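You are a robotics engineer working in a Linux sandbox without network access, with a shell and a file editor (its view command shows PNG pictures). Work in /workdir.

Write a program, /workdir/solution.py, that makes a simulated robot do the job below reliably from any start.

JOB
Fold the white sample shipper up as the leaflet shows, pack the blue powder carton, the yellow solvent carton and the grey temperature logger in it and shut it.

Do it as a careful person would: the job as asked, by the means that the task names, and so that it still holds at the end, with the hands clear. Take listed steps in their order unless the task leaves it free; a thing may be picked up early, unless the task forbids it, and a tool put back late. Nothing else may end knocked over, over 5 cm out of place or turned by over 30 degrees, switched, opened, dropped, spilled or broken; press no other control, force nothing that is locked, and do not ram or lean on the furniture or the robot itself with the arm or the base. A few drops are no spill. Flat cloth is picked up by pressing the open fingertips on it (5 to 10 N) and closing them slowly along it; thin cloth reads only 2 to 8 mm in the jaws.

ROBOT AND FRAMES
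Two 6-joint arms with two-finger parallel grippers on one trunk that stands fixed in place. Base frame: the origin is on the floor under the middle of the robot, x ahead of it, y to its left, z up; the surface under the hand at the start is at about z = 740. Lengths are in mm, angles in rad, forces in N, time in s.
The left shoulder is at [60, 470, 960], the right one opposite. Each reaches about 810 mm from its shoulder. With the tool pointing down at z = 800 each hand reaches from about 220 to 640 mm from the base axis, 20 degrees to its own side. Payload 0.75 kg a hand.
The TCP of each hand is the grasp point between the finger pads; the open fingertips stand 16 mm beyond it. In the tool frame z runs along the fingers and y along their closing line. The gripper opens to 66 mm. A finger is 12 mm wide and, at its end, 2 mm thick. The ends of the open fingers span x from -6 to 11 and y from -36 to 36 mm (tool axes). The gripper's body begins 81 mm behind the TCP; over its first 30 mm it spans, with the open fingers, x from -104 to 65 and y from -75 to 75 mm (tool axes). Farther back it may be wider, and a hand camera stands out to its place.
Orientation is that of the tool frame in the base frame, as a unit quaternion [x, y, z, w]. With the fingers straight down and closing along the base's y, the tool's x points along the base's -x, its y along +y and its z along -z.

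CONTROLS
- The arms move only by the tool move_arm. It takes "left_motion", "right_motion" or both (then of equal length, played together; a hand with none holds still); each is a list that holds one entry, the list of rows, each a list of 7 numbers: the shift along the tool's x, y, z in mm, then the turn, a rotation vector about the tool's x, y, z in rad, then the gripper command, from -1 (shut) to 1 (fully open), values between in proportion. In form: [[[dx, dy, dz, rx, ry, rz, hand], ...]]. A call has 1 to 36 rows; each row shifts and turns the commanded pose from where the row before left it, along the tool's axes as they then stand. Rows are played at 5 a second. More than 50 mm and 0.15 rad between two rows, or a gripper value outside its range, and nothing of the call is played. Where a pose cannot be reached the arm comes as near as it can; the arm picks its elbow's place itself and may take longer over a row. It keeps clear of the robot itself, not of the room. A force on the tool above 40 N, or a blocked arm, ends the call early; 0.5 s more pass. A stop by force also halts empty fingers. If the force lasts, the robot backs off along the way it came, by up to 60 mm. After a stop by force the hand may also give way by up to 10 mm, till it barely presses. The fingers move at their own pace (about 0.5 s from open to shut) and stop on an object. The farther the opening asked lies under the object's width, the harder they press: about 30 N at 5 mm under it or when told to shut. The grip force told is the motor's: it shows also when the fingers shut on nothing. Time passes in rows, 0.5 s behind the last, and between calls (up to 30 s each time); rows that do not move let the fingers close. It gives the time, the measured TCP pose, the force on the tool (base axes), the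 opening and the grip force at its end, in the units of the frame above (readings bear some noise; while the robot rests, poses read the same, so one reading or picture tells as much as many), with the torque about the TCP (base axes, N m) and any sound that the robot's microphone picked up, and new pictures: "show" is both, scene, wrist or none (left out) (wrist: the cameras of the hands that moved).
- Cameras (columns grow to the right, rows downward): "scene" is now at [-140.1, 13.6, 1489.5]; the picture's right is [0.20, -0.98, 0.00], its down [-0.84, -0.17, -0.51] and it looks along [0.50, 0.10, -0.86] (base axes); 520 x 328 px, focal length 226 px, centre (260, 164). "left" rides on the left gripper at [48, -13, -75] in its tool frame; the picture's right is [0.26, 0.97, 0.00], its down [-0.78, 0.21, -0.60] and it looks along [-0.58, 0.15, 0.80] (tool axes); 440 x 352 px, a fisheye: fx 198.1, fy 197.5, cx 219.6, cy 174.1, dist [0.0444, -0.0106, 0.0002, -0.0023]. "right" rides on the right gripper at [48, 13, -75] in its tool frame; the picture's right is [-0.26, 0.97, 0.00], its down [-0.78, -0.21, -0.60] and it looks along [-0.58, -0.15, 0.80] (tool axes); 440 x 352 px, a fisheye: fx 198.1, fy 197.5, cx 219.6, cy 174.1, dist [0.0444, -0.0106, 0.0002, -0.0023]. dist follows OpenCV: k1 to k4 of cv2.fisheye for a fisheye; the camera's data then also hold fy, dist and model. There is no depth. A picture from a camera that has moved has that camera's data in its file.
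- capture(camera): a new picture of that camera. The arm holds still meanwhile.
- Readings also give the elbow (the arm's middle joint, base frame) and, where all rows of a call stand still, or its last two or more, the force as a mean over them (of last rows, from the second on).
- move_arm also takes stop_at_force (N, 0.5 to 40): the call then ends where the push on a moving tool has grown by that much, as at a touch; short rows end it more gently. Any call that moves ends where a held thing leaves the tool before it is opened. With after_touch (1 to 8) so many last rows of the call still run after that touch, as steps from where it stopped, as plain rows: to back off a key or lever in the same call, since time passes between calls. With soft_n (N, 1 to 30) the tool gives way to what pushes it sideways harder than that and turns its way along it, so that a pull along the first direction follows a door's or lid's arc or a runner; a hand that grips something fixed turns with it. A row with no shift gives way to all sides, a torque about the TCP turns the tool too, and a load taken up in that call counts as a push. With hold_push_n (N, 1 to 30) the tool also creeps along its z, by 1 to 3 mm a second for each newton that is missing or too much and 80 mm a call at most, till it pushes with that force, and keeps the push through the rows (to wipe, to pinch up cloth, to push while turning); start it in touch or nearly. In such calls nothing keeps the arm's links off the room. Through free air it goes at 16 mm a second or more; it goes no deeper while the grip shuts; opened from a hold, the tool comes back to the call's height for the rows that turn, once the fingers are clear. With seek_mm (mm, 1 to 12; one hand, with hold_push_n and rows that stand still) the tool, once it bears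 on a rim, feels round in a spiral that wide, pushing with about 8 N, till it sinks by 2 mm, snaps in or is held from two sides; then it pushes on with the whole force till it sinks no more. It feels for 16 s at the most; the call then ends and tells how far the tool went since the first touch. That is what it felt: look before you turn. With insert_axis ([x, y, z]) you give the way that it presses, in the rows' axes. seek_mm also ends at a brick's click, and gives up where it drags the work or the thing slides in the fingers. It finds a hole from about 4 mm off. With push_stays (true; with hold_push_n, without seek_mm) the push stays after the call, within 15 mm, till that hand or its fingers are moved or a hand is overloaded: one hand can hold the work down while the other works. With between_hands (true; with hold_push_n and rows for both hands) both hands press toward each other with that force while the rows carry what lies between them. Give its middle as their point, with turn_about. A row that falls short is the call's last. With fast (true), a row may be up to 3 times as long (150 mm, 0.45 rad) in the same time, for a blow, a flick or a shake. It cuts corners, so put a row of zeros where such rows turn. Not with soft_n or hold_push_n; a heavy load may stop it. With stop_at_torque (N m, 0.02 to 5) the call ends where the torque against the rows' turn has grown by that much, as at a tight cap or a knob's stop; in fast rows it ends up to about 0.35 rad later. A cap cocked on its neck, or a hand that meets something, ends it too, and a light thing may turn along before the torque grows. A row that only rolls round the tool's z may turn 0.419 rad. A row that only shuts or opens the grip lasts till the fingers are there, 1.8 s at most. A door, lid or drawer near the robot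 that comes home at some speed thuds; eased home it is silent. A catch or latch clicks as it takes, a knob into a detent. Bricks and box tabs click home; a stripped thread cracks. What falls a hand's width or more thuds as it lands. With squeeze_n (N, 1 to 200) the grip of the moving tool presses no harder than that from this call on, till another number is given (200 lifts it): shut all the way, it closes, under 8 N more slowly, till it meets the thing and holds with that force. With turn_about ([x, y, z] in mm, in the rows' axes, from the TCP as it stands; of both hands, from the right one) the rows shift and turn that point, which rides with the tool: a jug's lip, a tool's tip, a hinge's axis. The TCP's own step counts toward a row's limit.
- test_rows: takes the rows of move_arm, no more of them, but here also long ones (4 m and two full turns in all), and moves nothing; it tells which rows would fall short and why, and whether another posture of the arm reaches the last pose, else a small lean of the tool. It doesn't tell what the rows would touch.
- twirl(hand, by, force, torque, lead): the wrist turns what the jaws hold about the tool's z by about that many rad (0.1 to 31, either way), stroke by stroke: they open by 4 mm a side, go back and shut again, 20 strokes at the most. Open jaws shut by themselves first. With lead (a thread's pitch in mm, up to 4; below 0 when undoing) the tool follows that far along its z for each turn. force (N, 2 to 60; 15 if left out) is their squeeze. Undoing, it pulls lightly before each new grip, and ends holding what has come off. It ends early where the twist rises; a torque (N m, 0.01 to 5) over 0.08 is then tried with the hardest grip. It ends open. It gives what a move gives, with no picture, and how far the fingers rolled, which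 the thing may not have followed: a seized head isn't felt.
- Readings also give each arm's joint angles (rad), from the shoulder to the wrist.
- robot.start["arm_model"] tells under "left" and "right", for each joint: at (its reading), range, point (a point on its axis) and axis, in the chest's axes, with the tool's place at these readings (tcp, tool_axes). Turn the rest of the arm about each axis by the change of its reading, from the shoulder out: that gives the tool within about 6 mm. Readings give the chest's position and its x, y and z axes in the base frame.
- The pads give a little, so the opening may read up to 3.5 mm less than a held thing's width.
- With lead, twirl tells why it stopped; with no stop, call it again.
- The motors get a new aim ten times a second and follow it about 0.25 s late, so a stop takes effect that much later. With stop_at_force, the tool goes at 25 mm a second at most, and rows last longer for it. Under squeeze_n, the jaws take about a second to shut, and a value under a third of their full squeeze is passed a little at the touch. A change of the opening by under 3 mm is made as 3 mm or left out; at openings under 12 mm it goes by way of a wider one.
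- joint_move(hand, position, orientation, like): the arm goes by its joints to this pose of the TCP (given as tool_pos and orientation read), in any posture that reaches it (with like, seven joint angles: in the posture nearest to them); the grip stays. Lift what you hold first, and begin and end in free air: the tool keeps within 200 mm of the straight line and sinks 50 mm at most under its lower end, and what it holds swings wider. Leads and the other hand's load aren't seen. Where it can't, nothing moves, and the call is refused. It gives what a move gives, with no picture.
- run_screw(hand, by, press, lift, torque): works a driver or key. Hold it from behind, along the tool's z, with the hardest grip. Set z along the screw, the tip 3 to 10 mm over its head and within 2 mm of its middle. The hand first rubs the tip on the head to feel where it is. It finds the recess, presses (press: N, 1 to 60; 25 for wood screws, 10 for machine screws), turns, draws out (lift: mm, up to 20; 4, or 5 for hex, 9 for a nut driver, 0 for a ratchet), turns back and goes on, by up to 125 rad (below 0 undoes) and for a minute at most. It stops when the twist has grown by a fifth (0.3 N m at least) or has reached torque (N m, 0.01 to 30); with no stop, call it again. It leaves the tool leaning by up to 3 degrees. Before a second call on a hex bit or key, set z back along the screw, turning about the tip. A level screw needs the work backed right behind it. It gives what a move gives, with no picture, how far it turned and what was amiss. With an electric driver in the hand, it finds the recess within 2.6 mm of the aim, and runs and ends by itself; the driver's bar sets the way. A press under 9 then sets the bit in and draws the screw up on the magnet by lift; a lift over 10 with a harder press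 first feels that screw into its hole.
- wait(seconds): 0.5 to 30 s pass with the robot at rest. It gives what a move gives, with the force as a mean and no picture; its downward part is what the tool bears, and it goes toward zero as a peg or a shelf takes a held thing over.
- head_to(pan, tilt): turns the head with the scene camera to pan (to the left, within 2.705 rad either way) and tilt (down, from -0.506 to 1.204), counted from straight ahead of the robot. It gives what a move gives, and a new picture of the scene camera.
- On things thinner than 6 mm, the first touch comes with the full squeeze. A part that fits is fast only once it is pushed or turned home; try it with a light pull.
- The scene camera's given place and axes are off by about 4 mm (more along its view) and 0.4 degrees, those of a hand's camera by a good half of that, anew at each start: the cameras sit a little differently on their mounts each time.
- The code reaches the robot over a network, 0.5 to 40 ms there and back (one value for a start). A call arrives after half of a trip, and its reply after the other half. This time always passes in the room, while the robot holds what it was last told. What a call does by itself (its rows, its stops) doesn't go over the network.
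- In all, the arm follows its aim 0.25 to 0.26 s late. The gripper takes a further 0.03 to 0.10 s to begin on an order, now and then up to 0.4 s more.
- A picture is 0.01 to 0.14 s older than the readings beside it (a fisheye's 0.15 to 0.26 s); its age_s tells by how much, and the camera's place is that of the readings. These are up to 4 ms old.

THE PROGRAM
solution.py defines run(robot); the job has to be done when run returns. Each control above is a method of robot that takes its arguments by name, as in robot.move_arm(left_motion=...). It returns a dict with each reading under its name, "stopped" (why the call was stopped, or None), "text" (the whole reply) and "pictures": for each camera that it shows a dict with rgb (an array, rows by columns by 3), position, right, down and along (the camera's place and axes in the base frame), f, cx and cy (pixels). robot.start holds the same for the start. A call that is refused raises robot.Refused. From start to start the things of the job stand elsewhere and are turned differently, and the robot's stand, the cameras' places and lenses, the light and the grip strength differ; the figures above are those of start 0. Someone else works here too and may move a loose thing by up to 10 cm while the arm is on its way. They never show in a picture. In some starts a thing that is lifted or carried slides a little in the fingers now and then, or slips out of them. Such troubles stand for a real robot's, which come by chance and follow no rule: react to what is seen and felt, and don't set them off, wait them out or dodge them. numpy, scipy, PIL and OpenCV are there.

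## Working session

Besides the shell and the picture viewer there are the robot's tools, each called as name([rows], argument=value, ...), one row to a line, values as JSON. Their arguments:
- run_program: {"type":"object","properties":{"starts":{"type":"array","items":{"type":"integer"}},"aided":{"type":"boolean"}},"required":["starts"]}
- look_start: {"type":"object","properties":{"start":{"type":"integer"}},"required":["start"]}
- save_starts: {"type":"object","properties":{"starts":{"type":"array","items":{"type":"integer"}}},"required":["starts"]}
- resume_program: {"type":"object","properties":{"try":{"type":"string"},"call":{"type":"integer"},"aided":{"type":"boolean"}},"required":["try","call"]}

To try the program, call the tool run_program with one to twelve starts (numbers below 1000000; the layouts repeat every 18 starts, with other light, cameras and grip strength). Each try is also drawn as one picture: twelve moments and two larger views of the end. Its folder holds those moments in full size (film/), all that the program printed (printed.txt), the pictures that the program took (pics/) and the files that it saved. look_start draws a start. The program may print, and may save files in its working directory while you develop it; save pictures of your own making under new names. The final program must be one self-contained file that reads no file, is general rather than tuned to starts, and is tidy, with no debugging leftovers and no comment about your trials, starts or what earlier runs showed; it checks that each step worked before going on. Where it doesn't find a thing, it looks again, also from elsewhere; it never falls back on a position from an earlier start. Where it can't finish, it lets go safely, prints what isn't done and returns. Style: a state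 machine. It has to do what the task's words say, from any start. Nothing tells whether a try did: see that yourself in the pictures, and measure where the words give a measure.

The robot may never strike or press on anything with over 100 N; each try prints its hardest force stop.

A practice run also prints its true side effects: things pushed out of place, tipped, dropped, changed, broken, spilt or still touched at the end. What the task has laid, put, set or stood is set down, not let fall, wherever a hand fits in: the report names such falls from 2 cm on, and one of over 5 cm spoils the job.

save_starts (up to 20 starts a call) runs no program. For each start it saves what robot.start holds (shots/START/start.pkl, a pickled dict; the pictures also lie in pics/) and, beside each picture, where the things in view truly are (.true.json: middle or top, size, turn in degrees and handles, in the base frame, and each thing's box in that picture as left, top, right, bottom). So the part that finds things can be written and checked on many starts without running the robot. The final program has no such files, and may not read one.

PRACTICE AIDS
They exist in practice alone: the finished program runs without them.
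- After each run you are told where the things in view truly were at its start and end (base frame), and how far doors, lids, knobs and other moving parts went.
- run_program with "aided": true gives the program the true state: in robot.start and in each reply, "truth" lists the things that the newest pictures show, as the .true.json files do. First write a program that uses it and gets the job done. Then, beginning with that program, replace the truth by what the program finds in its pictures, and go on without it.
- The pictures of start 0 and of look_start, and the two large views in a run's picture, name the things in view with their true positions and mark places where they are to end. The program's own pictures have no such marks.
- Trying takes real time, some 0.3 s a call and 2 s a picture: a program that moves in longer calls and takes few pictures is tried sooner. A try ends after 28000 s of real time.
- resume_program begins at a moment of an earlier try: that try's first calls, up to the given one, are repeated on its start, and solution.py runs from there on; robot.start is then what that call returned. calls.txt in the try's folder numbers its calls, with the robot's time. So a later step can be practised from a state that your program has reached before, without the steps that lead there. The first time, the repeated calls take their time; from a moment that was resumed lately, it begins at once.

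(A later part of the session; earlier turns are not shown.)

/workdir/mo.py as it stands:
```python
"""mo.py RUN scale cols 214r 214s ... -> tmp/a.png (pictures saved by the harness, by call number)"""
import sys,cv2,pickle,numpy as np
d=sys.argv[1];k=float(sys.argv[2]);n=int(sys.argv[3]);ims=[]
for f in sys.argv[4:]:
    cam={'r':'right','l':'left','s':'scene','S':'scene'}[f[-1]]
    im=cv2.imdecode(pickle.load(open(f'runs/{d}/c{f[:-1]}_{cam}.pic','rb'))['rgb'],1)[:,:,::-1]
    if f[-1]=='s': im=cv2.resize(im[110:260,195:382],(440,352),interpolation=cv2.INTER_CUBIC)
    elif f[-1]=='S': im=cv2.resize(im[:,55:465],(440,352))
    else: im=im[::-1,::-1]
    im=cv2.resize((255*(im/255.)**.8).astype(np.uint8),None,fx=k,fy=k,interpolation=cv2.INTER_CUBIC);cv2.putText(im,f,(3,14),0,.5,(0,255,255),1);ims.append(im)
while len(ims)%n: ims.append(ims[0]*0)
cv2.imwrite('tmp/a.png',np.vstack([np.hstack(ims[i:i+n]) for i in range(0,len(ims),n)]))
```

run_program(starts=[1,10,11,12,13,16], aided=true)

```text
start 1: the program ran to its end; ended at 749 s after 299 calls; force stops 1, the hardest at 40 N; side effects: shipper is still touched; shipper right front ear is still touched; shipper inner is still touched; picture: runs/043_start1/film.png
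truly, at the start (base frame, mm): white sample shipper middle [424.0, 244.0, 741.0], turned 60.0 degrees; blue powder carton middle [278.0, -93.0, 755.0], turned 45.0 degrees; white sample shipper inside top [422.0, 244.0, 743.0], turned 60.0 degrees; yellow solvent carton middle [319.0, 62.0, 755.0], turned 129.0 degrees; grey temperature logger middle [497.0, -55.0, 749.0], turned 10.0 degrees; white sample shipper back wall middle [354.0, 284.0, 741.0], turned to -0.0 degrees (shut 90.0, open 0.0); white sample shipper left back ear middle [300.0, 191.0, 741.0], turned to 0.0 degrees (shut 90.0, open 0.0); white sample shipper lid middle [289.0, 322.0, 741.0], turned to -0.0 degrees (shut 90.0, open 0.0); white sample shipper left side middle [369.0, 150.0, 741.0], turned to 0.0 degrees (shut 90.0, open 0.0); white sample shipper right back ear middle [409.0, 377.0, 741.0], turned to 0.0 degrees (shut 90.0, open 0.0); white sample shipper right side middle [478.0, 337.0, 741.0], turned to 0.0 degrees (shut 90.0, open 0.0); white sample shipper left lid wing middle [237.0, 239.0, 741.0], turned to 0.0 degrees (shut 90.0, open 0.0); white sample shipper front wall middle [493.0, 203.0, 741.0], turned to -0.0 degrees (shut 90.0, open 0.0); white sample shipper right lid wing middle [335.0, 408.0, 741.0], turned to 0.0 degrees (shut 90.0, open 0.0); white sample shipper wall top middle [515.0, 190.0, 741.0], turned to -0.0 degrees (shut 90.0, open 0.0); white sample shipper left front ear middle [441.0, 109.0, 741.0], turned to -0.0 degrees (shut 90.0, open 0.0)
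truly, at the end (base frame, mm): white sample shipper middle [382.0, 35.0, 742.0], turned 3.0 degrees; blue powder carton middle [309.0, -241.0, 755.0], turned 0.0 degrees; white sample shipper inside top [382.0, 37.0, 743.0], turned 3.0 degrees; yellow solvent carton middle [491.0, -239.0, 755.0], turned 180.0 degrees; grey temperature logger middle [400.0, -239.0, 749.0], turned 1.0 degrees; white sample shipper back wall middle [378.0, 116.0, 741.0], turned to 0.4 degrees (shut 90.0, open 0.0); white sample shipper right front ear middle [448.0, -16.0, 768.0], turned to 92.4 degrees (shut 90.0, open 0.0); white sample shipper inner wall middle [386.0, -48.0, 758.0], turned to 111.7 degrees (shut 90.0, open 0.0); white sample shipper front wall middle [386.0, -45.0, 746.0], turned to 11.6 degrees (shut 90.0, open 0.0); white sample shipper wall top middle [387.0, -67.0, 754.0], turned to 53.6 degrees (shut 90.0, open 0.0); white sample shipper left back ear middle [313.0, 89.0, 766.0], turned to 87.2 degrees (shut 90.0, open 0.0); white sample shipper right back ear middle [446.0, 95.0, 767.0], turned to 86.7 degrees (shut 90.0, open 0.0); white sample shipper right side middle [472.0, 40.0, 763.0], turned to 79.2 degrees (shut 90.0, open 0.0); white sample shipper left front ear middle [321.0, -24.0, 767.0], turned to 89.2 degrees (shut 90.0, open 0.0); white sample shipper lid middle [374.0, 191.0, 742.0], turned to -0.1 degrees (shut 90.0, open 0.0); white sample shipper left side middle [292.0, 31.0, 763.0], turned to 80.9 degrees (shut 90.0, open 0.0)
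truly, parts that move: white sample shipper back wall turns from 90 (shut) to 0 (open) degrees: -0 at the start, -2.1 to 3.4 on the way, 0.4 at the end; white sample shipper left back ear turns from 90 (shut) to 0 (open) degrees: 0 at the start, -8.3 to 150 on the way, 87.2 at the end; white sample shipper lid turns from 90 (shut) to 0 (open) degrees: -0 at the start, -0.5 to 1.5 on the way, -0.1 at the end; white sample shipper left side turns from 90 (shut) to 0 (open) degrees: 0 at the start, 0 to 138.4 on the way, 80.9 at the end; white sample shipper right back ear turns from 90 (shut) to 0 (open) degrees: 0 at the start, -1.4 to 151.4 on the way, 86.7 at the end; white sample shipper right side turns from 90 (shut) to 0 (open) degrees: 0 at the start, 0 to 135 on the way, 79.2 at the end; white sample shipper left lid wing turns from 90 (shut) to 0 (open) degrees: 0 at the start, 0 to 1.5 on the way, 1.3 at the end; white sample shipper front wall turns from 90 (shut) to 0 (open) degrees: -0 at the start, -2.1 to 92.8 on the way, 11.6 at the end
212 SETBACK [('lock', 1687)]
Setback while locking the inner wall: the tabs have not clicked home.
272 SETBACK [('front_wall', 1661), ('play', 986)]
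Setback while raising the front wall: a move ended early: stopped in row 6 (right hand): the force on the tool passed its limit at 40 N (the readings are from after the stop); the commanded pose is now the measured one.
299 SETBACK [('front_wall', 1664)]
END t=749 real=653 at 382 35 3 err 1 -3 -0 RBE87(+0) RS79(+0) LBE87(+0) LS81(-1) LFE89(+0) RFE92(-13) FW12(+23) WT54(-13) IW112(-46)

start 10: the program ran to its end; ended at 675 s after 239 calls; force stops 0; side effects: none; picture: runs/043_start10/film.png
truly, at the start (base frame, mm): white sample shipper middle [465.0, 260.0, 741.0], turned -13.0 degrees; blue powder carton middle [433.0, -108.0, 755.0], turned -106.0 degrees; white sample shipper inside top [466.0, 262.0, 743.0], turned -13.0 degrees; yellow solvent carton middle [514.0, -34.0, 755.0], turned -171.0 degrees; grey temperature logger middle [383.0, 52.0, 749.0], turned 150.0 degrees; white sample shipper left side middle [360.0, 284.0, 741.0], turned to 0.0 degrees (shut 90.0, open 0.0); white sample shipper left front ear middle [342.0, 204.0, 741.0], turned to -0.0 degrees (shut 90.0, open 0.0); white sample shipper left back ear middle [378.0, 363.0, 741.0], turned to 0.0 degrees (shut 90.0, open 0.0); white sample shipper inner wall middle [436.0, 134.0, 741.0], turned to 0.0 degrees (shut 90.0, open 0.0); white sample shipper front wall middle [447.0, 182.0, 741.0], turned to -0.0 degrees (shut 90.0, open 0.0); white sample shipper back wall middle [483.0, 339.0, 741.0], turned to -0.0 degrees (shut 90.0, open 0.0); white sample shipper wall top middle [442.0, 157.0, 741.0], turned to -0.0 degrees (shut 90.0, open 0.0); white sample shipper left lid wing middle [406.0, 437.0, 741.0], turned to 0.0 degrees (shut 90.0, open 0.0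); white sample shipper lid middle [500.0, 413.0, 741.0], turned to -0.0 degrees (shut 90.0, open 0.0); white sample shipper right side middle [571.0, 236.0, 741.0], turned to 0.0 degrees (shut 90.0, open 0.0); white sample shipper right front ear middle [552.0, 156.0, 741.0], turned to -0.0 degrees (shut 90.0, open 0.0)
truly, at the end (base frame, mm): white sample shipper middle [375.0, 29.0, 741.0], turned -1.0 degrees; blue powder carton middle [352.0, -248.0, 755.0], turned 1.0 degrees; white sample shipper inside top [375.0, 30.0, 743.0], turned -1.0 degrees; yellow solvent carton middle [426.0, -246.0, 755.0], turned -180.0 degrees; grey temperature logger middle [518.0, -246.0, 749.0], turned 1.0 degrees; white sample shipper left back ear middle [310.0, 87.0, 766.0], turned to 86.6 degrees (shut 90.0, open 0.0); white sample shipper left side middle [285.0, 30.0, 763.0], turned to 81.5 degrees (shut 90.0, open 0.0); white sample shipper left front ear middle [311.0, -28.0, 767.0], turned to 87.3 degrees (shut 90.0, open 0.0); white sample shipper back wall middle [376.0, 109.0, 742.0], turned to 0.0 degrees (shut 90.0, open 0.0); white sample shipper left lid wing middle [279.0, 189.0, 742.0], turned to 1.1 degrees (shut 90.0, open 0.0); white sample shipper lid middle [377.0, 185.0, 742.0], turned to 0.1 degrees (shut 90.0, open 0.0); white sample shipper right back ear middle [442.0, 85.0, 767.0], turned to 86.3 degrees (shut 90.0, open 0.0); white sample shipper front wall middle [374.0, -52.0, 746.0], turned to 12.0 degrees (shut 90.0, open 0.0); white sample shipper wall top middle [373.0, -76.0, 751.0], turned to 1.1 degrees (shut 90.0, open 0.0); white sample shipper right front ear middle [438.0, -29.0, 767.0], turned to 87.1 degrees (shut 90.0, open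 0.0); white sample shipper right side middle [465.0, 27.0, 763.0], turned to 79.7 degrees (shut 90.0, open 0.0)
truly, parts that move: white sample shipper left side turns from 90 (shut) to 0 (open) degrees: 0 at the start, 0 to 137.7 on the way, 81.5 at the end; white sample shipper left front ear turns from 90 (shut) to 0 (open) degrees: -0 at the start, -6.8 to 150.4 on the way, 87.3 at the end; white sample shipper left back ear turns from 90 (shut) to 0 (open) degrees: 0 at the start, -6.8 to 149.8 on the way, 86.6 at the end; white sample shipper inner wall turns from 90 (shut) to 0 (open) degrees: 0 at the start, 0 to 5.4 on the way, 1.4 at the end; white sample shipper front wall turns from 90 (shut) to 0 (open) degrees: -0 at the start, -2.8 to 27.5 on the way, 12 at the end; white sample shipper back wall turns from 90 (shut) to 0 (open) degrees: -0 at the start, -4.3 to 9.4 on the way, 0 at the end; white sample shipper wall top turns from 90 (shut) to 0 (open) degrees: -0 at the start, -0.6 to 6.9 on the way, 1.1 at the end; white sample shipper left lid wing turns from 90 (shut) to 0 (open) degrees: 0 at the start, 0 to 1.4 on the way, 1.1 at the end
95 SETBACK [('sides', 1590), ('work', 1292), ('turn_over', 1278), ('play', 986)]
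Setback while raising the sides: a move ended early: stopped in row 3 (right hand): the held thing left the tool; the commanded pose is now the measured one.
202 SETBACK [('front_wall', 1641)]
Setback while raising the front wall: the front wall stays down.
239 SETBACK [('front_wall', 1641)]
END t=675 real=550 at 375 29 -1 err 1 2 1 LBE87(+0) LS82(-1) LFE87(-1) FW12(-0) RFE87(-0) RBE86(+1) RS80(+0)

start 11: the program ran to its end; ended at 645 s after 240 calls; force stops 0; side effects: none; picture: runs/043_start11/film.png
truly, at the start (base frame, mm): white sample shipper middle [456.0, 329.0, 741.0], turned -158.0 degrees; blue powder carton middle [469.0, -49.0, 755.0], turned -103.0 degrees; white sample shipper inside top [457.0, 327.0, 743.0], turned -158.0 degrees; yellow solvent carton middle [369.0, 71.0, 755.0], turned 96.0 degrees; grey temperature logger middle [268.0, -38.0, 749.0], turned 99.0 degrees; white sample shipper right lid wing middle [426.0, 145.0, 741.0], turned to 0.0 degrees (shut 90.0, open 0.0); white sample shipper right back ear middle [386.0, 214.0, 741.0], turned to 0.0 degrees (shut 90.0, open 0.0); white sample shipper right front ear middle [325.0, 365.0, 741.0], turned to -0.0 degrees (shut 90.0, open 0.0); white sample shipper front wall middle [426.0, 404.0, 741.0], turned to -0.0 degrees (shut 90.0, open 0.0); white sample shipper wall top middle [416.0, 427.0, 741.0], turned to -0.0 degrees (shut 90.0, open 0.0); white sample shipper right side middle [356.0, 288.0, 741.0], turned to 0.0 degrees (shut 90.0, open 0.0); white sample shipper inner wall middle [407.0, 449.0, 741.0], turned to 0.0 degrees (shut 90.0, open 0.0); white sample shipper lid flap middle [542.0, 118.0, 741.0], turned to 0.0 degrees (shut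 90.0, open 0.0); white sample shipper lid middle [515.0, 184.0, 741.0], turned to -0.0 degrees (shut 90.0, open 0.0); white sample shipper back wall middle [487.0, 254.0, 741.0], turned to -0.0 degrees (shut 90.0, open 0.0); white sample shipper left front ear middle [525.0, 446.0, 741.0], turned to -0.0 degrees (shut 90.0, open 0.0)
truly, at the end (base frame, mm): white sample shipper middle [372.0, 28.0, 741.0], turned -1.0 degrees; blue powder carton middle [307.0, -248.0, 755.0], turned 0.0 degrees; white sample shipper inside top [372.0, 30.0, 743.0], turned -1.0 degrees; yellow solvent carton middle [487.0, -245.0, 755.0], turned 179.0 degrees; grey temperature logger middle [398.0, -247.0, 749.0], turned 180.0 degrees; white sample shipper left back ear middle [306.0, 87.0, 767.0], turned to 86.3 degrees (shut 90.0, open 0.0); white sample shipper left side middle [282.0, 30.0, 763.0], turned to 80.8 degrees (shut 90.0, open 0.0); white sample shipper left front ear middle [308.0, -28.0, 767.0], turned to 86.2 degrees (shut 90.0, open 0.0); white sample shipper back wall middle [373.0, 109.0, 742.0], turned to 0.0 degrees (shut 90.0, open 0.0); white sample shipper left lid wing middle [276.0, 189.0, 742.0], turned to 0.9 degrees (shut 90.0, open 0.0); white sample shipper lid middle [374.0, 185.0, 742.0], turned to 0.1 degrees (shut 90.0, open 0.0); white sample shipper right back ear middle [439.0, 85.0, 767.0], turned to 86.2 degrees (shut 90.0, open 0.0); white sample shipper front wall middle [370.0, -52.0, 745.0], turned to 10.2 degrees (shut 90.0, open 0.0); white sample shipper wall top middle [370.0, -76.0, 750.0], turned to 1.1 degrees (shut 90.0, open 0.0); white sample shipper right front ear middle [434.0, -30.0, 768.0], turned to 87.0 degrees (shut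 90.0, open 0.0); white sample shipper right side middle [462.0, 27.0, 763.0], turned to 79.6 degrees (shut 90.0, open 0.0)
truly, parts that move: white sample shipper right lid wing turns from 90 (shut) to 0 (open) degrees: 0 at the start, 0 to 0.8 on the way, 0.8 at the end; white sample shipper right back ear turns from 90 (shut) to 0 (open) degrees: 0 at the start, -2.3 to 150.9 on the way, 86.2 at the end; white sample shipper right front ear turns from 90 (shut) to 0 (open) degrees: -0 at the start, -2.3 to 150.4 on the way, 87 at the end; white sample shipper front wall turns from 90 (shut) to 0 (open) degrees: -0 at the start, -2.4 to 24.5 on the way, 10.2 at the end; white sample shipper wall top turns from 90 (shut) to 0 (open) degrees: -0 at the start, -0.5 to 6.9 on the way, 1.1 at the end; white sample shipper right side turns from 90 (shut) to 0 (open) degrees: 0 at the start, 0 to 135.5 on the way, 79.6 at the end; white sample shipper inner wall turns from 90 (shut) to 0 (open) degrees: 0 at the start, 0 to 5.4 on the way, 1.4 at the end; white sample shipper lid flap turns from 90 (shut) to 0 (open) degrees: 0 at the start, 0 to 0.2 on the way, 0.2 at the end
166 SETBACK [('front_wall', 1641)]
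Setback while raising the front wall: the front wall stays down.
203 SETBACK [('front_wall', 1641)]
Setback while raising the front wall: the front wall stays down.
240 SETBACK [('front_wall', 1641)]
END t=645 real=538 at 372 28 -1 err 4 1 0 RFE87(-1) FW10(+0) RS80(+0) RBE86(+1) LFE86(-1) LS81(-2) LBE86(+0)

start 12: the program ran to its end; ended at 710 s after 280 calls; force stops 1, the hardest at 40 N; side effects: shipper is still touched; shipper front is still touched; shipper right front ear is still touched; shipper inner is still touched; picture: runs/043_start12/film.png
truly, at the start (base frame, mm): white sample shipper middle [515.0, 213.0, 741.0], turned 120.0 degrees; blue powder carton middle [406.0, -81.0, 755.0], turned 157.0 degrees; white sample shipper inside top [513.0, 213.0, 743.0], turned 120.0 degrees; yellow solvent carton middle [518.0, -163.0, 755.0], turned -64.0 degrees; grey temperature logger middle [541.0, -23.0, 749.0], turned -116.0 degrees; white sample shipper right back ear middle [392.0, 267.0, 741.0], turned to 0.0 degrees (shut 90.0, open 0.0); white sample shipper right lid wing middle [329.0, 218.0, 741.0], turned to 0.0 degrees (shut 90.0, open 0.0); white sample shipper back wall middle [445.0, 173.0, 741.0], turned to -0.0 degrees (shut 90.0, open 0.0); white sample shipper right side middle [461.0, 307.0, 741.0], turned to 0.0 degrees (shut 90.0, open 0.0); white sample shipper lid middle [380.0, 135.0, 741.0], turned to -0.0 degrees (shut 90.0, open 0.0); white sample shipper lid flap middle [318.0, 99.0, 741.0], turned to 0.0 degrees (shut 90.0, open 0.0); white sample shipper right front ear middle [532.0, 348.0, 741.0], turned to -0.0 degrees (shut 90.0, open 0.0); white sample shipper front wall middle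 [585.0, 254.0, 741.0], turned to -0.0 degrees (shut 90.0, open 0.0); white sample shipper left back ear middle [500.0, 80.0, 741.0], turned to 0.0 degrees (shut 90.0, open 0.0); white sample shipper left lid wing middle [426.0, 49.0, 741.0], turned to 0.0 degrees (shut 90.0, open 0.0); white sample shipper wall top middle [606.0, 266.0, 741.0], turned to -0.0 degrees (shut 90.0, open 0.0)
truly, at the end (base frame, mm): white sample shipper middle [379.0, 38.0, 743.0], turned -1.0 degrees; blue powder carton middle [402.0, -249.0, 755.0], turned 180.0 degrees; white sample shipper inside top [379.0, 40.0, 744.0], turned -1.0 degrees; yellow solvent carton middle [311.0, -247.0, 755.0], turned 0.0 degrees; grey temperature logger middle [495.0, -253.0, 749.0], turned -31.0 degrees; white sample shipper back wall middle [380.0, 119.0, 741.0], turned to 1.4 degrees (shut 90.0, open 0.0); white sample shipper front wall middle [379.0, -23.0, 766.0], turned to 82.8 degrees (shut 90.0, open 0.0); white sample shipper right front ear middle [442.0, -19.0, 770.0], turned to 87.7 degrees (shut 90.0, open 0.0); white sample shipper wall top middle [379.0, -25.0, 790.0], turned to 10.4 degrees (shut 90.0, open 0.0); white sample shipper inner wall middle [379.0, -19.0, 814.0], turned to 12.0 degrees (shut 90.0, open 0.0); white sample shipper left back ear middle [315.0, 97.0, 766.0], turned to 85.9 degrees (shut 90.0, open 0.0); white sample shipper right back ear middle [446.0, 95.0, 767.0], turned to 87.2 degrees (shut 90.0, open 0.0); white sample shipper right side middle [470.0, 38.0, 764.0], turned to 79.8 degrees (shut 90.0, open 0.0); white sample shipper left front ear middle [316.0, -17.0, 769.0], turned to 88.5 degrees (shut 90.0, open 0.0); white sample shipper lid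 middle [381.0, 194.0, 742.0], turned to -0.1 degrees (shut 90.0, open 0.0); white sample shipper left side middle [290.0, 40.0, 764.0], turned to 82.2 degrees (shut 90.0, open 0.0)
truly, parts that move: white sample shipper right back ear turns from 90 (shut) to 0 (open) degrees: 0 at the start, -2.6 to 151.2 on the way, 87.2 at the end; white sample shipper right lid wing turns from 90 (shut) to 0 (open) degrees: 0 at the start, 0 to 0.9 on the way, 0.8 at the end; white sample shipper back wall turns from 90 (shut) to 0 (open) degrees: -0 at the start, -1.8 to 6 on the way, 1.4 at the end; white sample shipper right side turns from 90 (shut) to 0 (open) degrees: 0 at the start, 0 to 135.7 on the way, 79.8 at the end; white sample shipper lid turns from 90 (shut) to 0 (open) degrees: -0 at the start, -0.1 to 1.3 on the way, -0.1 at the end; white sample shipper lid flap turns from 90 (shut) to 0 (open) degrees: 0 at the start, 0 to 0.7 on the way, 0.6 at the end; white sample shipper right front ear turns from 90 (shut) to 0 (open) degrees: -0 at the start, -2.6 to 151.2 on the way, 87.7 at the end; white sample shipper front wall turns from 90 (shut) to 0 (open) degrees: -0 at the start, -1.2 to 93.1 on the way, 82.8 at the end
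201 SETBACK [('front_wall', 1661), ('play', 986)]
Setback while raising the front wall: a move ended early: stopped in row 6 (right hand): the force on the tool passed its limit at 40 N (the readings are from after the stop); the commanded pose is now the measured one.
241 SETBACK [('front_wall', 1664)]
Setback while raising the front wall: the inner wall is not folded against the front wall.
280 SETBACK [('front_wall', 1664)]
END t=710 real=591 at 379 38 -1 z743 tilt1 err -3 3 0 RBE87(+0) RS80(-1) RFE88(-1) LBE86(+0) FW83(-34) WT10(+5) IW12(+2) LS82(-1) LFE88(-2)

start 13: the program ran to its end; ended at 685 s after 251 calls; force stops 0; side effects: none; picture: runs/043_start13/film.png
truly, at the start (base frame, mm): white sample shipper middle [561.0, 250.0, 741.0], turned 0.0 degrees; blue powder carton middle [521.0, -51.0, 755.0], turned 76.0 degrees; white sample shipper inside top [561.0, 252.0, 743.0], turned 0.0 degrees; yellow solvent carton middle [375.0, 153.0, 755.0], turned -8.0 degrees; grey temperature logger middle [401.0, -36.0, 749.0], turned -91.0 degrees; white sample shipper left back ear middle [453.0, 331.0, 741.0], turned to 0.0 degrees (shut 90.0, open 0.0); white sample shipper left side middle [453.0, 251.0, 741.0], turned to 0.0 degrees (shut 90.0, open 0.0); white sample shipper left lid wing middle [464.0, 410.0, 741.0], turned to 0.0 degrees (shut 90.0, open 0.0); white sample shipper back wall middle [561.0, 331.0, 741.0], turned to -0.0 degrees (shut 90.0, open 0.0); white sample shipper left front ear middle [452.0, 168.0, 741.0], turned to -0.0 degrees (shut 90.0, open 0.0); white sample shipper lid middle [562.0, 407.0, 741.0], turned to -0.0 degrees (shut 90.0, open 0.0); white sample shipper lid flap middle [562.0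, 478.0, 741.0], turned to 0.0 degrees (shut 90.0, open 0.0); white sample shipper front wall middle [560.0, 170.0, 741.0], turned to -0.0 degrees (shut 90.0, open 0.0); white sample shipper wall top middle [560.0, 145.0, 741.0], turned to -0.0 degrees (shut 90.0, open 0.0); white sample shipper inner wall middle [560.0, 120.0, 741.0], turned to 0.0 degrees (shut 90.0, open 0.0); white sample shipper right back ear middle [669.0, 330.0, 741.0], turned to 0.0 degrees (shut 90.0, open 0.0)
truly, at the end (base frame, mm): white sample shipper middle [374.0, 22.0, 742.0], turned -1.0 degrees; blue powder carton middle [355.0, -248.0, 755.0], turned 178.0 degrees; white sample shipper inside top [374.0, 24.0, 743.0], turned -1.0 degrees; yellow solvent carton middle [533.0, -249.0, 755.0], turned 179.0 degrees; grey temperature logger middle [445.0, -250.0, 749.0], turned -1.0 degrees; white sample shipper left back ear middle [309.0, 81.0, 767.0], turned to 86.5 degrees (shut 90.0, open 0.0); white sample shipper left side middle [284.0, 24.0, 763.0], turned to 81.0 degrees (shut 90.0, open 0.0); white sample shipper left front ear middle [309.0, -34.0, 767.0], turned to 87.0 degrees (shut 90.0, open 0.0); white sample shipper back wall middle [376.0, 103.0, 742.0], turned to -0.2 degrees (shut 90.0, open 0.0); white sample shipper left lid wing middle [280.0, 183.0, 742.0], turned to 1.0 degrees (shut 90.0, open 0.0); white sample shipper lid middle [377.0, 178.0, 742.0], turned to 0.0 degrees (shut 90.0, open 0.0); white sample shipper right back ear middle [441.0, 77.0, 767.0], turned to 86.8 degrees (shut 90.0, open 0.0); white sample shipper front wall middle [372.0, -59.0, 742.0], turned to 0.3 degrees (shut 90.0, open 0.0); white sample shipper right front ear middle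 [436.0, -36.0, 767.0], turned to 87.6 degrees (shut 90.0, open 0.0); white sample shipper wall top middle [371.0, -84.0, 742.0], turned to 1.1 degrees (shut 90.0, open 0.0); white sample shipper right side middle [464.0, 20.0, 763.0], turned to 80.0 degrees (shut 90.0, open 0.0)
truly, parts that move: white sample shipper left back ear turns from 90 (shut) to 0 (open) degrees: 0 at the start, -6.6 to 150.1 on the way, 86.5 at the end; white sample shipper left side turns from 90 (shut) to 0 (open) degrees: 0 at the start, 0 to 136.8 on the way, 81 at the end; white sample shipper left lid wing turns from 90 (shut) to 0 (open) degrees: 0 at the start, 0 to 1.2 on the way, 1 at the end; white sample shipper back wall turns from 90 (shut) to 0 (open) degrees: -0 at the start, -3.1 to 8.7 on the way, -0.2 at the end; white sample shipper left front ear turns from 90 (shut) to 0 (open) degrees: -0 at the start, -5.1 to 150.7 on the way, 87 at the end; white sample shipper lid turns from 90 (shut) to 0 (open) degrees: -0 at the start, -0.1 to 2.2 on the way, 0 at the end; white sample shipper lid flap turns from 90 (shut) to 0 (open) degrees: 0 at the start, 0 to 0.3 on the way, 0.3 at the end; white sample shipper front wall turns from 90 (shut) to 0 (open) degrees: -0 at the start, -1.5 to 11.2 on the way, 0.3 at the end
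177 SETBACK [('front_wall', 1641)]
Setback while raising the front wall: the front wall stays down.
214 SETBACK [('front_wall', 1641)]
Setback while raising the front wall: the front wall stays down.
251 SETBACK [('front_wall', 1641)]
END t=685 real=571 at 374 22 -1 err 3 4 -0 LBE86(+0) LS81(-1) LFE87(-1) RBE87(+1) RS80(+1) RFE88(+0)

start 16: the program ran to its end; ended at 653 s after 229 calls; force stops 0; side effects: none; picture: runs/043_start16/film.png
truly, at the start (base frame, mm): white sample shipper middle [462.0, 234.0, 741.0], turned -13.0 degrees; blue powder carton middle [467.0, -94.0, 755.0], turned -137.0 degrees; white sample shipper inside top [462.0, 236.0, 743.0], turned -13.0 degrees; yellow solvent carton middle [532.0, 30.0, 755.0], turned 5.0 degrees; grey temperature logger middle [465.0, -191.0, 749.0], turned 162.0 degrees; white sample shipper left side middle [356.0, 259.0, 741.0], turned to 0.0 degrees (shut 90.0, open 0.0); white sample shipper back wall middle [480.0, 313.0, 741.0], turned to -0.0 degrees (shut 90.0, open 0.0); white sample shipper left back ear middle [375.0, 337.0, 741.0], turned to 0.0 degrees (shut 90.0, open 0.0); white sample shipper front wall middle [443.0, 156.0, 741.0], turned to -0.0 degrees (shut 90.0, open 0.0); white sample shipper left front ear middle [338.0, 178.0, 741.0], turned to -0.0 degrees (shut 90.0, open 0.0); white sample shipper wall top middle [438.0, 131.0, 741.0], turned to -0.0 degrees (shut 90.0, open 0.0); white sample shipper inner wall middle [432.0, 108.0, 741.0], turned to 0.0 degrees (shut 90.0, open 0.0); white sample shipper left lid wing middle [403.0, 411.0, 741.0], turned to 0.0 degrees (shut 90.0, open 0.0); white sample shipper lid middle [497.0, 386.0, 741.0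], turned to -0.0 degrees (shut 90.0, open 0.0); white sample shipper right side middle [567.0, 210.0, 741.0], turned to 0.0 degrees (shut 90.0, open 0.0); white sample shipper right back ear middle [585.0, 288.0, 741.0], turned to 0.0 degrees (shut 90.0, open 0.0)
truly, at the end (base frame, mm): white sample shipper middle [382.0, 29.0, 742.0], turned -1.0 degrees; blue powder carton middle [431.0, -248.0, 755.0], turned -180.0 degrees; white sample shipper inside top [382.0, 30.0, 743.0], turned -1.0 degrees; yellow solvent carton middle [507.0, -249.0, 755.0], turned -1.0 degrees; grey temperature logger middle [356.0, -247.0, 749.0], turned -180.0 degrees; white sample shipper left back ear middle [317.0, 87.0, 767.0], turned to 87.3 degrees (shut 90.0, open 0.0); white sample shipper left side middle [292.0, 31.0, 763.0], turned to 80.6 degrees (shut 90.0, open 0.0); white sample shipper left front ear middle [317.0, -27.0, 767.0], turned to 86.4 degrees (shut 90.0, open 0.0); white sample shipper back wall middle [384.0, 109.0, 742.0], turned to -0.0 degrees (shut 90.0, open 0.0); white sample shipper left lid wing middle [288.0, 190.0, 742.0], turned to 1.2 degrees (shut 90.0, open 0.0); white sample shipper right back ear middle [449.0, 84.0, 767.0], turned to 87.4 degrees (shut 90.0, open 0.0); white sample shipper lid middle [386.0, 185.0, 742.0], turned to 0.0 degrees (shut 90.0, open 0.0); white sample shipper front wall middle [380.0, -52.0, 742.0], turned to 0.7 degrees (shut 90.0, open 0.0); white sample shipper wall top middle [380.0, -77.0, 742.0], turned to 1.2 degrees (shut 90.0, open 0.0); white sample shipper right front ear middle [444.0, -30.0, 767.0], turned to 86.9 degrees (shut 90.0, open 0.0); white sample shipper right side middle [472.0,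 27.0, 763.0], turned to 80.2 degrees (shut 90.0, open 0.0)
truly, parts that move: white sample shipper left side turns from 90 (shut) to 0 (open) degrees: 0 at the start, 0 to 136.2 on the way, 80.6 at the end; white sample shipper back wall turns from 90 (shut) to 0 (open) degrees: -0 at the start, -3.9 to 6.9 on the way, -0 at the end; white sample shipper left back ear turns from 90 (shut) to 0 (open) degrees: 0 at the start, -4.1 to 150.5 on the way, 87.3 at the end; white sample shipper front wall turns from 90 (shut) to 0 (open) degrees: -0 at the start, -1.3 to 12.6 on the way, 0.7 at the end; white sample shipper left front ear turns from 90 (shut) to 0 (open) degrees: -0 at the start, -3.7 to 150.3 on the way, 86.4 at the end; white sample shipper wall top turns from 90 (shut) to 0 (open) degrees: -0 at the start, -0.6 to 6.7 on the way, 1.2 at the end; white sample shipper inner wall turns from 90 (shut) to 0 (open) degrees: 0 at the start, 0 to 5.6 on the way, 1.4 at the end; white sample shipper left lid wing turns from 90 (shut) to 0 (open) degrees: 0 at the start, 0 to 1.5 on the way, 1.2 at the end
95 SETBACK [('sides', 1590), ('work', 1292), ('turn_over', 1278), ('play', 986)]
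Setback while raising the sides: a move ended early: stopped in row 3 (right hand): the held thing left the tool; the commanded pose is now the measured one.
192 SETBACK [('front_wall', 1641)]
Setback while raising the front wall: the front wall stays down.
229 SETBACK [('front_wall', 1641)]
END t=653 real=517 at 382 29 -1 err -5 2 0 LBE87(+0) LS81(-1) LFE86(-0) RFE87(+2) RBE87(+0) RS80(-1)
```

```bash
cd /workdir && for s in 13 1; do echo "--- $s"; awk '/FRONT_WALL/{c++} c==1' runs/043_start$s/log.txt | cut -c1-200 | head -75; done
```

```text
--- 13
== 162 FRONT_WALL t=502 real=384
163  > rock.take l [-33.7 264.2 187.6] F[-8.  5. -1.] w30.0 374 31 742 0 0
164  > rock.take l [-56.9 103.  113.1] F[-6.  7.  2.] w30.0 374 31 742 0 0
165  > rock.take l [-96.2  35.9  67. ] F[-4.  7.  4.] w30.0 374 31 742 0 0
165 rock.take 221-0 at 374 31 0 err 3 4 -0 
166  > rock.take l [-92.7  10.3  13.7] F[-5.  8.  5.] w30.0 374 31 742 0 0
167  > rock.take l [-88.6   9.3  13.4] F[-6.  9.  2.] w1.9 373 30 742 0 0 LS88
168  > front_wall.rock l [-87.7  -1.9  40.9] F[-5. 11.  3.] w1.9 374 24 767 0 18 IW4 WT5 FW10
169  > front_wall.rock l [-88.5 -18.8  56.8] F[-8. 19.  3.] w1.9 374 7 782 0 26
170  > front_wall.rock l [-88.6 -18.7  57.1] F[-6. 16.  2.] w1.9 374 7 782 0 26
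171  > front_wall.rock l [-88.3 -19.2  57.6] F[-6. 15.  2.] w1.9 374 7 782 0 26
172  > front_wall.rock l [-88.2 -19.6  57.5] F[-5. 12.  1.] w1.9 373 7 782 0 26
173  > front_wall.rock l [-88.6 -19.8  57.5] F[-5. 10.  2.] w1.9 373 7 782 0 26
174  > front_wall.rock l [-88.4  -0.8  36.8] F[  7. -12.  -4.] w1.9 373 18 755 -1 7 LS82 IW1 WT1 FW1
175  > front_wall.rock l [-87.9   5.1  19.9] F[  5. -10.  -3.] w2.2 374 23 752 -1 9 LS89 BW9
176  > rock.release l [-89.4  34.3  69.8] F[ 5. -8. -6.] w20.0 375 22 742 -1 0 LS81 BW0
177  > rock.release l [-89.4  35.2  69.6] F[ 4. -6. -6.] w20.0 375 22 742 -1 0
177 front_wall.rock 220-0 220-0 224-0 at 375 22 -1 err 3 5 0 
177 SETBACK [('front_wall', 1641)]
Setback while raising the front wall: the front wall stays down.
183 recover.find_box 209-0 at 375 22 -1 err 3 4 1 
188 recover.inspect 507-0 507-0 510-0 510-0 at 375 22 -1 err 2 3 1 
188 recover.inspect 510-0 511-0 510-0 509-0 at 375 22 -1 err 2 3 1 
188 recover.inspect 510-0 at 375 22 -1 err 2 3 1 
--- 1
== 167 FRONT_WALL t=506 real=378
168  > rock.take l [-29.5 261.4 186.7] F[-8.  5. -2.] w29.7 376 40 742 1 0
169  > rock.take l [-52.8  99.  113.1] F[-6.  7.  2.] w29.7 376 40 742 1 0
170  > rock.take l [-92.1  32.8  66.6] F[-5.  8.  4.] w29.7 376 40 742 1 0
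170 rock.take 235-0 at 376 40 1 err 1 -3 -0 
171  > rock.take l [-88.    5.1  16.8] F[-7. 10. 10.] w1.8 374 36 741 1 0 LS88
172  > rock.take l [-86.9   3.9  17. ] F[-8. 10.  8.] w1.8 375 35 741 1 0
173  > front_wall.rock l [-86.   -6.3  40.7] F[-5. 13.  4.] w1.8 377 30 763 1 20 FW17 WT2
174  > front_wall.rock l [-86.  -22.5  58.1] F[-8. 18.  3.] w1.8 377 20 780 1 39 FW36
175  > front_wall.rock l [-85.6 -22.6  58.2] F[-4. 11.  4.] w1.8 377 20 780 1 39
176  > front_wall.rock l [-85.6 -22.6  58.2] F[-3. 10.  5.] w1.8 377 20 780 1 39
177  > front_wall.rock l [-85.5 -22.8  57.7] F[-3.  9.  5.] w1.8 377 20 780 1 39
178  > front_wall.rock l [-85.5 -22.8  57.7] F[-3.  8.  3.] w1.8 377 20 780 1 39
179  > front_wall.rock l [-86.4  -3.6  35.4] F[  8. -14.  -5.] w1.8 376 31 757 1 14 FW18
180  > front_wall.rock l [-84.9   2.5  19.5] F[ 4. -9.  0.] w1.8 377 31 745 1 3 BW3
181  > rock.release l [-88.6  29.5  67.5] F[ 6. -9. -6.] w19.9 377 31 742 1 0 BW0 LS82
182  > rock.release l [-88.1  30.4  67.9] F[ 6. -8. -6.] w19.9 377 31 742 1 0
182 front_wall.rock 234-0 233-0 234-0 at 377 31 1 err 1 -3 -1 
183  > front_wall.hold_down l [-72.4  40.1  78.2] F[-2.  1. -6.] w0.0 377 31 742 1 0
184  > front_wall.hold_down l [-51.1  38.7  94.3] F[-1.  2. -5.] w0.0 377 31 742 1 0
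185  > front_wall.hold_down l [-27.6  40.2 110.5] F[-4.  2. -5.] w0.0 377 31 742 1 0
186  > front_wall.hold_down l [ -0.3  43.7 128.7] F[-3.  1. -4.] w0.0 377 31 742 1 0
187  > front_wall.hold_down l [ 0.7 44.6 70. ] F[ 3. -2.  3.] w0.0 377 31 742 1 0
187 front_wall.hold_down 263-0 at 377 31 1 err 1 -4 -1 
188  > front_wall.hold_down l [ 3.5 42.2  7. ] F[-6.  8. 11.] w0.0 379 28 741 1 0
189  > front_wall.hold_down l [ 4.4 41.2  7.3] F[ 2. -0. 25.] w0.0 379 28 741 1 0
190  > front_wall r [   8.8 -300.8  161.4] F[-10.  -4.  -1.] w0.0 379 28 741 1 0
191  > front_wall r [  22.  -183.1   71. ] F[-10.  -7.   3.] w0.0 379 28 741 1 0
192  > front_wall r [  22.4 -182.9   70.7] F[-8. -6.  4.] w0.0 379 28 741 1 0
192 front_wall 237-0 at 379 28 1 err 1 -3 -1 
193  > front_wall r [  21.3 -149.6    6.7] F[-9. -7.  4.] w0.0 379 28 741 1 0
194  > front_wall r [  22.8 -123.5   55.8] F[-11. -12.   2.] w0.0 379 28 741 1 0 FW41 WT8 IW7
195  > front_wall r [ 23.3 -93.9  79.7] F[-12. -14.   0.] w36.4 379 28 741 1 0 FW77
196  > front_wall r [ 23.8 -60.9  67.7] F[-11. -16.   5.] w66.1 379 28 741 1 0 LFE110 RFE105 FW93 WT42 IW13
197  > front_wall r [ 25.  -57.3  26. ] F[-6. -5.  7.] w57.7 379 28 741 1 0 RS85 LS85 LFE94 RFE94 FW91 WT55 IW77
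198  > front_wall r [ 23.2 -50.3   8.4] F[-12. -14.   4.] w37.8 379 28 741 1 0 LFE89 RFE89 FW88 WT51 IW94
199  > front_wall r [ 25.  -55.5   8. ] F[17. 23. -2.] w8.0 380 28 741 1 0 RS87 LS87 FW91 WT57 IW122
200  > front_wall r [ 24.3 -55.7   7.4] F[14. 19. -3.] w8.0 380 28 741 1 0
== 200 LOCK t=562 real=450
201  > lock r [ 24.1 -55.9   8. ] F[15. 18. -2.] w8.8 380 28 742 1 0 WT59 IW120
202  > lock.lift_off l [-0.6 79.8 50.5] F[ 9. -6. -7.] w0.0 380 28 743 1 0
203  > lock.press_rim l [ -0.8 160.3 159.2] F[11. -7. -3.] w0.0 381 28 743 1 0
204  > lock.press_rim l [-34.1 301.6 209.2] F[10. -3. -0.] w0.0 381 28 744 1 0
205  > lock.press_rim l [-75.7 409.8 245. ] F[-8.  1. -4.] w0.0 381 28 744 1 0
206  > lock.press_rim l [  1.8 276.8 233.8] F[-9.  6. -4.] w0.0 381 28 745 1 0
207  > lock.press_rim l [ -8.8  84.  193.1] F[-8. 11. -2.] w0.0 381 28 746 1 0
208  > lock.press_rim l [-60.6 -57.2  89.5] F[-5. 15.  2.] w0.0 381 28 746 1 0
209  > lock.press_rim l [-60.4 -58.2  88.9] F[-6. 13.  2.] w0.0 382 28 746 1 0
209 lock.press_rim 114-0 at 382 28 1 z746 tilt0 err 3 -3 -0 WT60(+5) IW120(-5)
210  > lock.press_rim l [-60.9 -59.2  50.6] F[ 1. -3.  6.] w0.0 383 29 746 0 3
211  > lock.press_rim l [-61.  -59.8  49.8] F[  4. -12.  18.] w0.0 383 29 746 0 3
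212  > lock.press_rim l [-60.7 -59.4  50.5] F[ 0. -2. 25.] w0.0 383 28 746 0 3
212 SETBACK [('lock', 1687)]
Setback while locking the inner wall: the tabs have not clicked home.
219 recover.find_box 149-0 at 382 25 0 err -3 -5 -0 RS80(+1) LS82(+1) FW52(+36) WT34(+31) IW69(+45)
224 recover.inspect 391-0 461-0 436-0 429-0 at 382 25 0 err -0 -4 -0 FW52(-4) WT34(+14) IW69(-17)
224 recover.inspect 459-0 at 382 25 0 err 0 -4 -0 WT34(+15) IW69(-13)
== 224 LOCK t=615 real=503
```

```bash
cd /workdir; sed -n '/def rock/,/def on_wall/p' tmp/fin_v1/f_job.py | sed -n '1,16p;34,70p'
```

```text
    def rock(self, top=42):
        """Tip the blank up by its left side, so that the table bends the front wall and leaves it raised."""
        pinch = Pinch(self, self.left, 'left side', (-113, 15), -15, 1)
        pinch.take(30)
        hinge = self.box.pose @ np.array([0, -59, 0])
        tipped = lambda angle: about(hinge, rot(level(self.box['yaw']) * angle)) @ pinch.pose()
        for first, last, rows in ((0, top, 25), (top, 0, 0)):
            path = self.left.path()
            for angle in steps_to(first, last, 4):
                path.line(tipped(angle))
            self.rig.play(path.pause(rows))
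        self.track(pinch.release(), [{'front wall': angle} for angle in (0, 15, 28)])

    def front_wall(self):
        """Push the front wall up, roll the inner wall over it and bring its tabs to their slots."""
        self.slide(375, 40, 0)
            y, z = -60 + angle / 45 + 35 * sin(angle) - 1.5 * cos(angle), 44.4 + 35 * cos(angle) + 1.5 * sin(angle)
            path.line(finger(y, z, OPEN), force=in_box @ [0, 3 * cos(angle), -3 * sin(angle)])
        for angle in range(10, 51, 10):
            y, z = -52.5 + 36 * cos(angle) + 1.5 * sin(angle), 44.4 - 36 * sin(angle) + 1.5 * cos(angle)
            width = min(OPEN, y - np.interp(angle, (0, 30, 50), (-88, -90, -74)))
            path.grip(width).line(finger(y, z, width), force=in_box @ [0, -5 * sin(angle), -5 * cos(angle)])
        self.rig.play(path.grip(38).line(finger(-28, 10, 38), 3, in_box @ [0, -2, -4]).pause(2))
        self.rig.play(arm.path().grip(30).line(finger(-32, 10, 30), force=NO_FORCE).grip(0).line(finger(-50.7, 10, 9.7), 2).pause(4))
        if not 6 < self.rig.opening(arm) < 13:
            raise Setback('the inner wall is not folded against the front wall')
        path = arm.path().ease(-UP, 2).pause(2)
        for push in (8, 15, 21):
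            path.line(finger(-50.7, 10 - push / 4, 9.7), 1, -push * UP).pause(3)
        self.rig.play(path, squeeze_n=8)
        self.rig.play(arm.path().grip(30, 3).press(NO_FORCE, 3), squeeze_n=200)
        self.lift_off(arm, self.left)
        self.box.expect(ROLLED, 3)
        self.withdraw()
        return State.LOCK

    def press_rim(self):
        """Press on the top of the front wall, which drives the tabs home."""
        at = lambda z: self.over((0, RIM_Y, z), 180)
        self.track(self.look(self.route(self.right, at(RIM_Z + 45), 0)))
        path = self.right.path().line(at(RIM_Z + 10)).line(at(RIM_Z + 1), 3)
        for push in (6, 12, 20):
            path.line(at(RIM_Z + 1 - push / 8), force=-push * UP).pause(2)
        self.rig.play(path)
        self.lift_off(self.right)

    def lock(self):
        self.press_rim()
        if self.rig.clicks < 2:
            raise Setback('the tabs have not clicked home')
        self.box.expect(ROLLED, 1)
        return State.LID
```

```bash
cd /workdir && awk '/FRONT_WALL/{c++} c==1' runs/043_start12/log.txt | cut -c1-170 | grep -v hold_down | sed -n '5,45p'; python3 mo.py 043_start12 0.9 3 198r 199r 200r 201r 200s 201s
```

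```text
174 rock.take 214-0 at 377 29 -1 err -1 4 1 RBE87(+7)
175  > rock.take l [-91.1   9.3  12. ] F[-3.  7.  5.] w29.7 377 29 742 -1 0
176  > rock.take l [-88.1   8.9  12.9] F[-6.  8.  3.] w1.8 376 30 742 -1 0 LS88
177  > front_wall.rock l [-87.2  -1.8  41. ] F[-5. 12.  4.] w1.8 377 24 768 -1 21 FW15 WT4 IW2
178  > front_wall.rock l [-87.  -18.5  57. ] F[-6. 17.  4.] w1.8 377 12 783 -1 38 FW30
179  > front_wall.rock l [-86.5 -18.5  57.7] F[-5. 14.  3.] w1.8 377 12 783 -1 38
180  > front_wall.rock l [-87.  -18.8  57.7] F[-4. 12.  3.] w1.8 377 12 783 -1 38
181  > front_wall.rock l [-86.9 -19.   57.7] F[-5. 12.  3.] w1.8 377 12 783 -1 38
182  > front_wall.rock l [-86.9 -19.   57.7] F[-4. 11.  4.] w1.8 377 12 783 -1 37
183  > front_wall.rock l [-86.9  -0.   34. ] F[  5. -11.  -5.] w1.8 377 24 758 -1 14 FW15 WT1 LS86
184  > front_wall.rock l [-86.7   6.1  17.7] F[ 5. -8. -1.] w1.8 377 25 748 -1 6 BW6 LS88
185  > rock.release l [-90.6  32.9  68.1] F[ 4. -8. -6.] w19.9 377 25 742 -1 0 BW0 LS82
186  > rock.release l [-90.8  33.8  68.5] F[ 4. -8. -5.] w19.9 377 25 742 -1 0
186 front_wall.rock 209-0 210-0 207-0 at 377 25 -1 err -1 4 0 RBE87(+7)
194  > front_wall r [   9.2 -299.4  157.8] F[-8. -4.  0.] w0.0 379 22 741 -1 0
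195  > front_wall r [  21.9 -178.8   71.1] F[-7. -6.  4.] w0.0 379 22 741 -1 0
196  > front_wall r [  22.3 -178.6   70.7] F[-7. -6.  3.] w0.0 379 22 741 -1 0
196 front_wall 244-0 at 379 22 -1 err -1 3 0 RBE87(+8)
197  > front_wall r [  23.2 -150.2    6.3] F[-7. -8.  5.] w0.0 379 22 741 -1 0
198  > front_wall r [  24.2 -122.7   54.5] F[ -9. -11.   1.] w0.0 379 22 742 -1 1 FW40 WT8 IW7
199  > front_wall r [ 24.9 -93.6  78.9] F[-10. -13.   0.] w36.8 379 22 742 -1 1 FW76
200  > front_wall r [ 23.9 -62.4  66.2] F[ -9. -15.   6.] w65.8 379 22 741 -1 0 RFE108 FW93 WT40 IW13 LFE114
201  > front_wall r [ 26.6 -52.   46.1] F[-6. -8.  4.] w57.7 380 23 741 -1 0 RS83 RFE105 WT48 IW48 LFE105
201 SETBACK [('front_wall', 1661), ('play', 986)]
Setback while raising the front wall: a move ended early: stopped in row 6 (right hand): the force on the tool passed its limit at 40 N (the readings are from after the s
207 recover.find_box 154-54 at 376 76 2 err -0 5 0 RBE87(+8) RS80(-0) RFE90(-4) FW52(-37) WT27(-27) IW23(-23) LFE88(-2)
212 recover.inspect 349-98 411-3 407-4 401-0 at 376 76 2 err -2 3 0 FW52(-14) WT27(+49) IW23(+64)
212 recover.inspect 396-3 405-4 404-3 361-26 at 376 76 2 err -2 3 0 FW52(-14) WT27(+46) IW23(+63)
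212 recover.inspect 394-3 at 376 76 2 err -2 3 0 FW52(-13) WT27(+44) IW23(+62)
```

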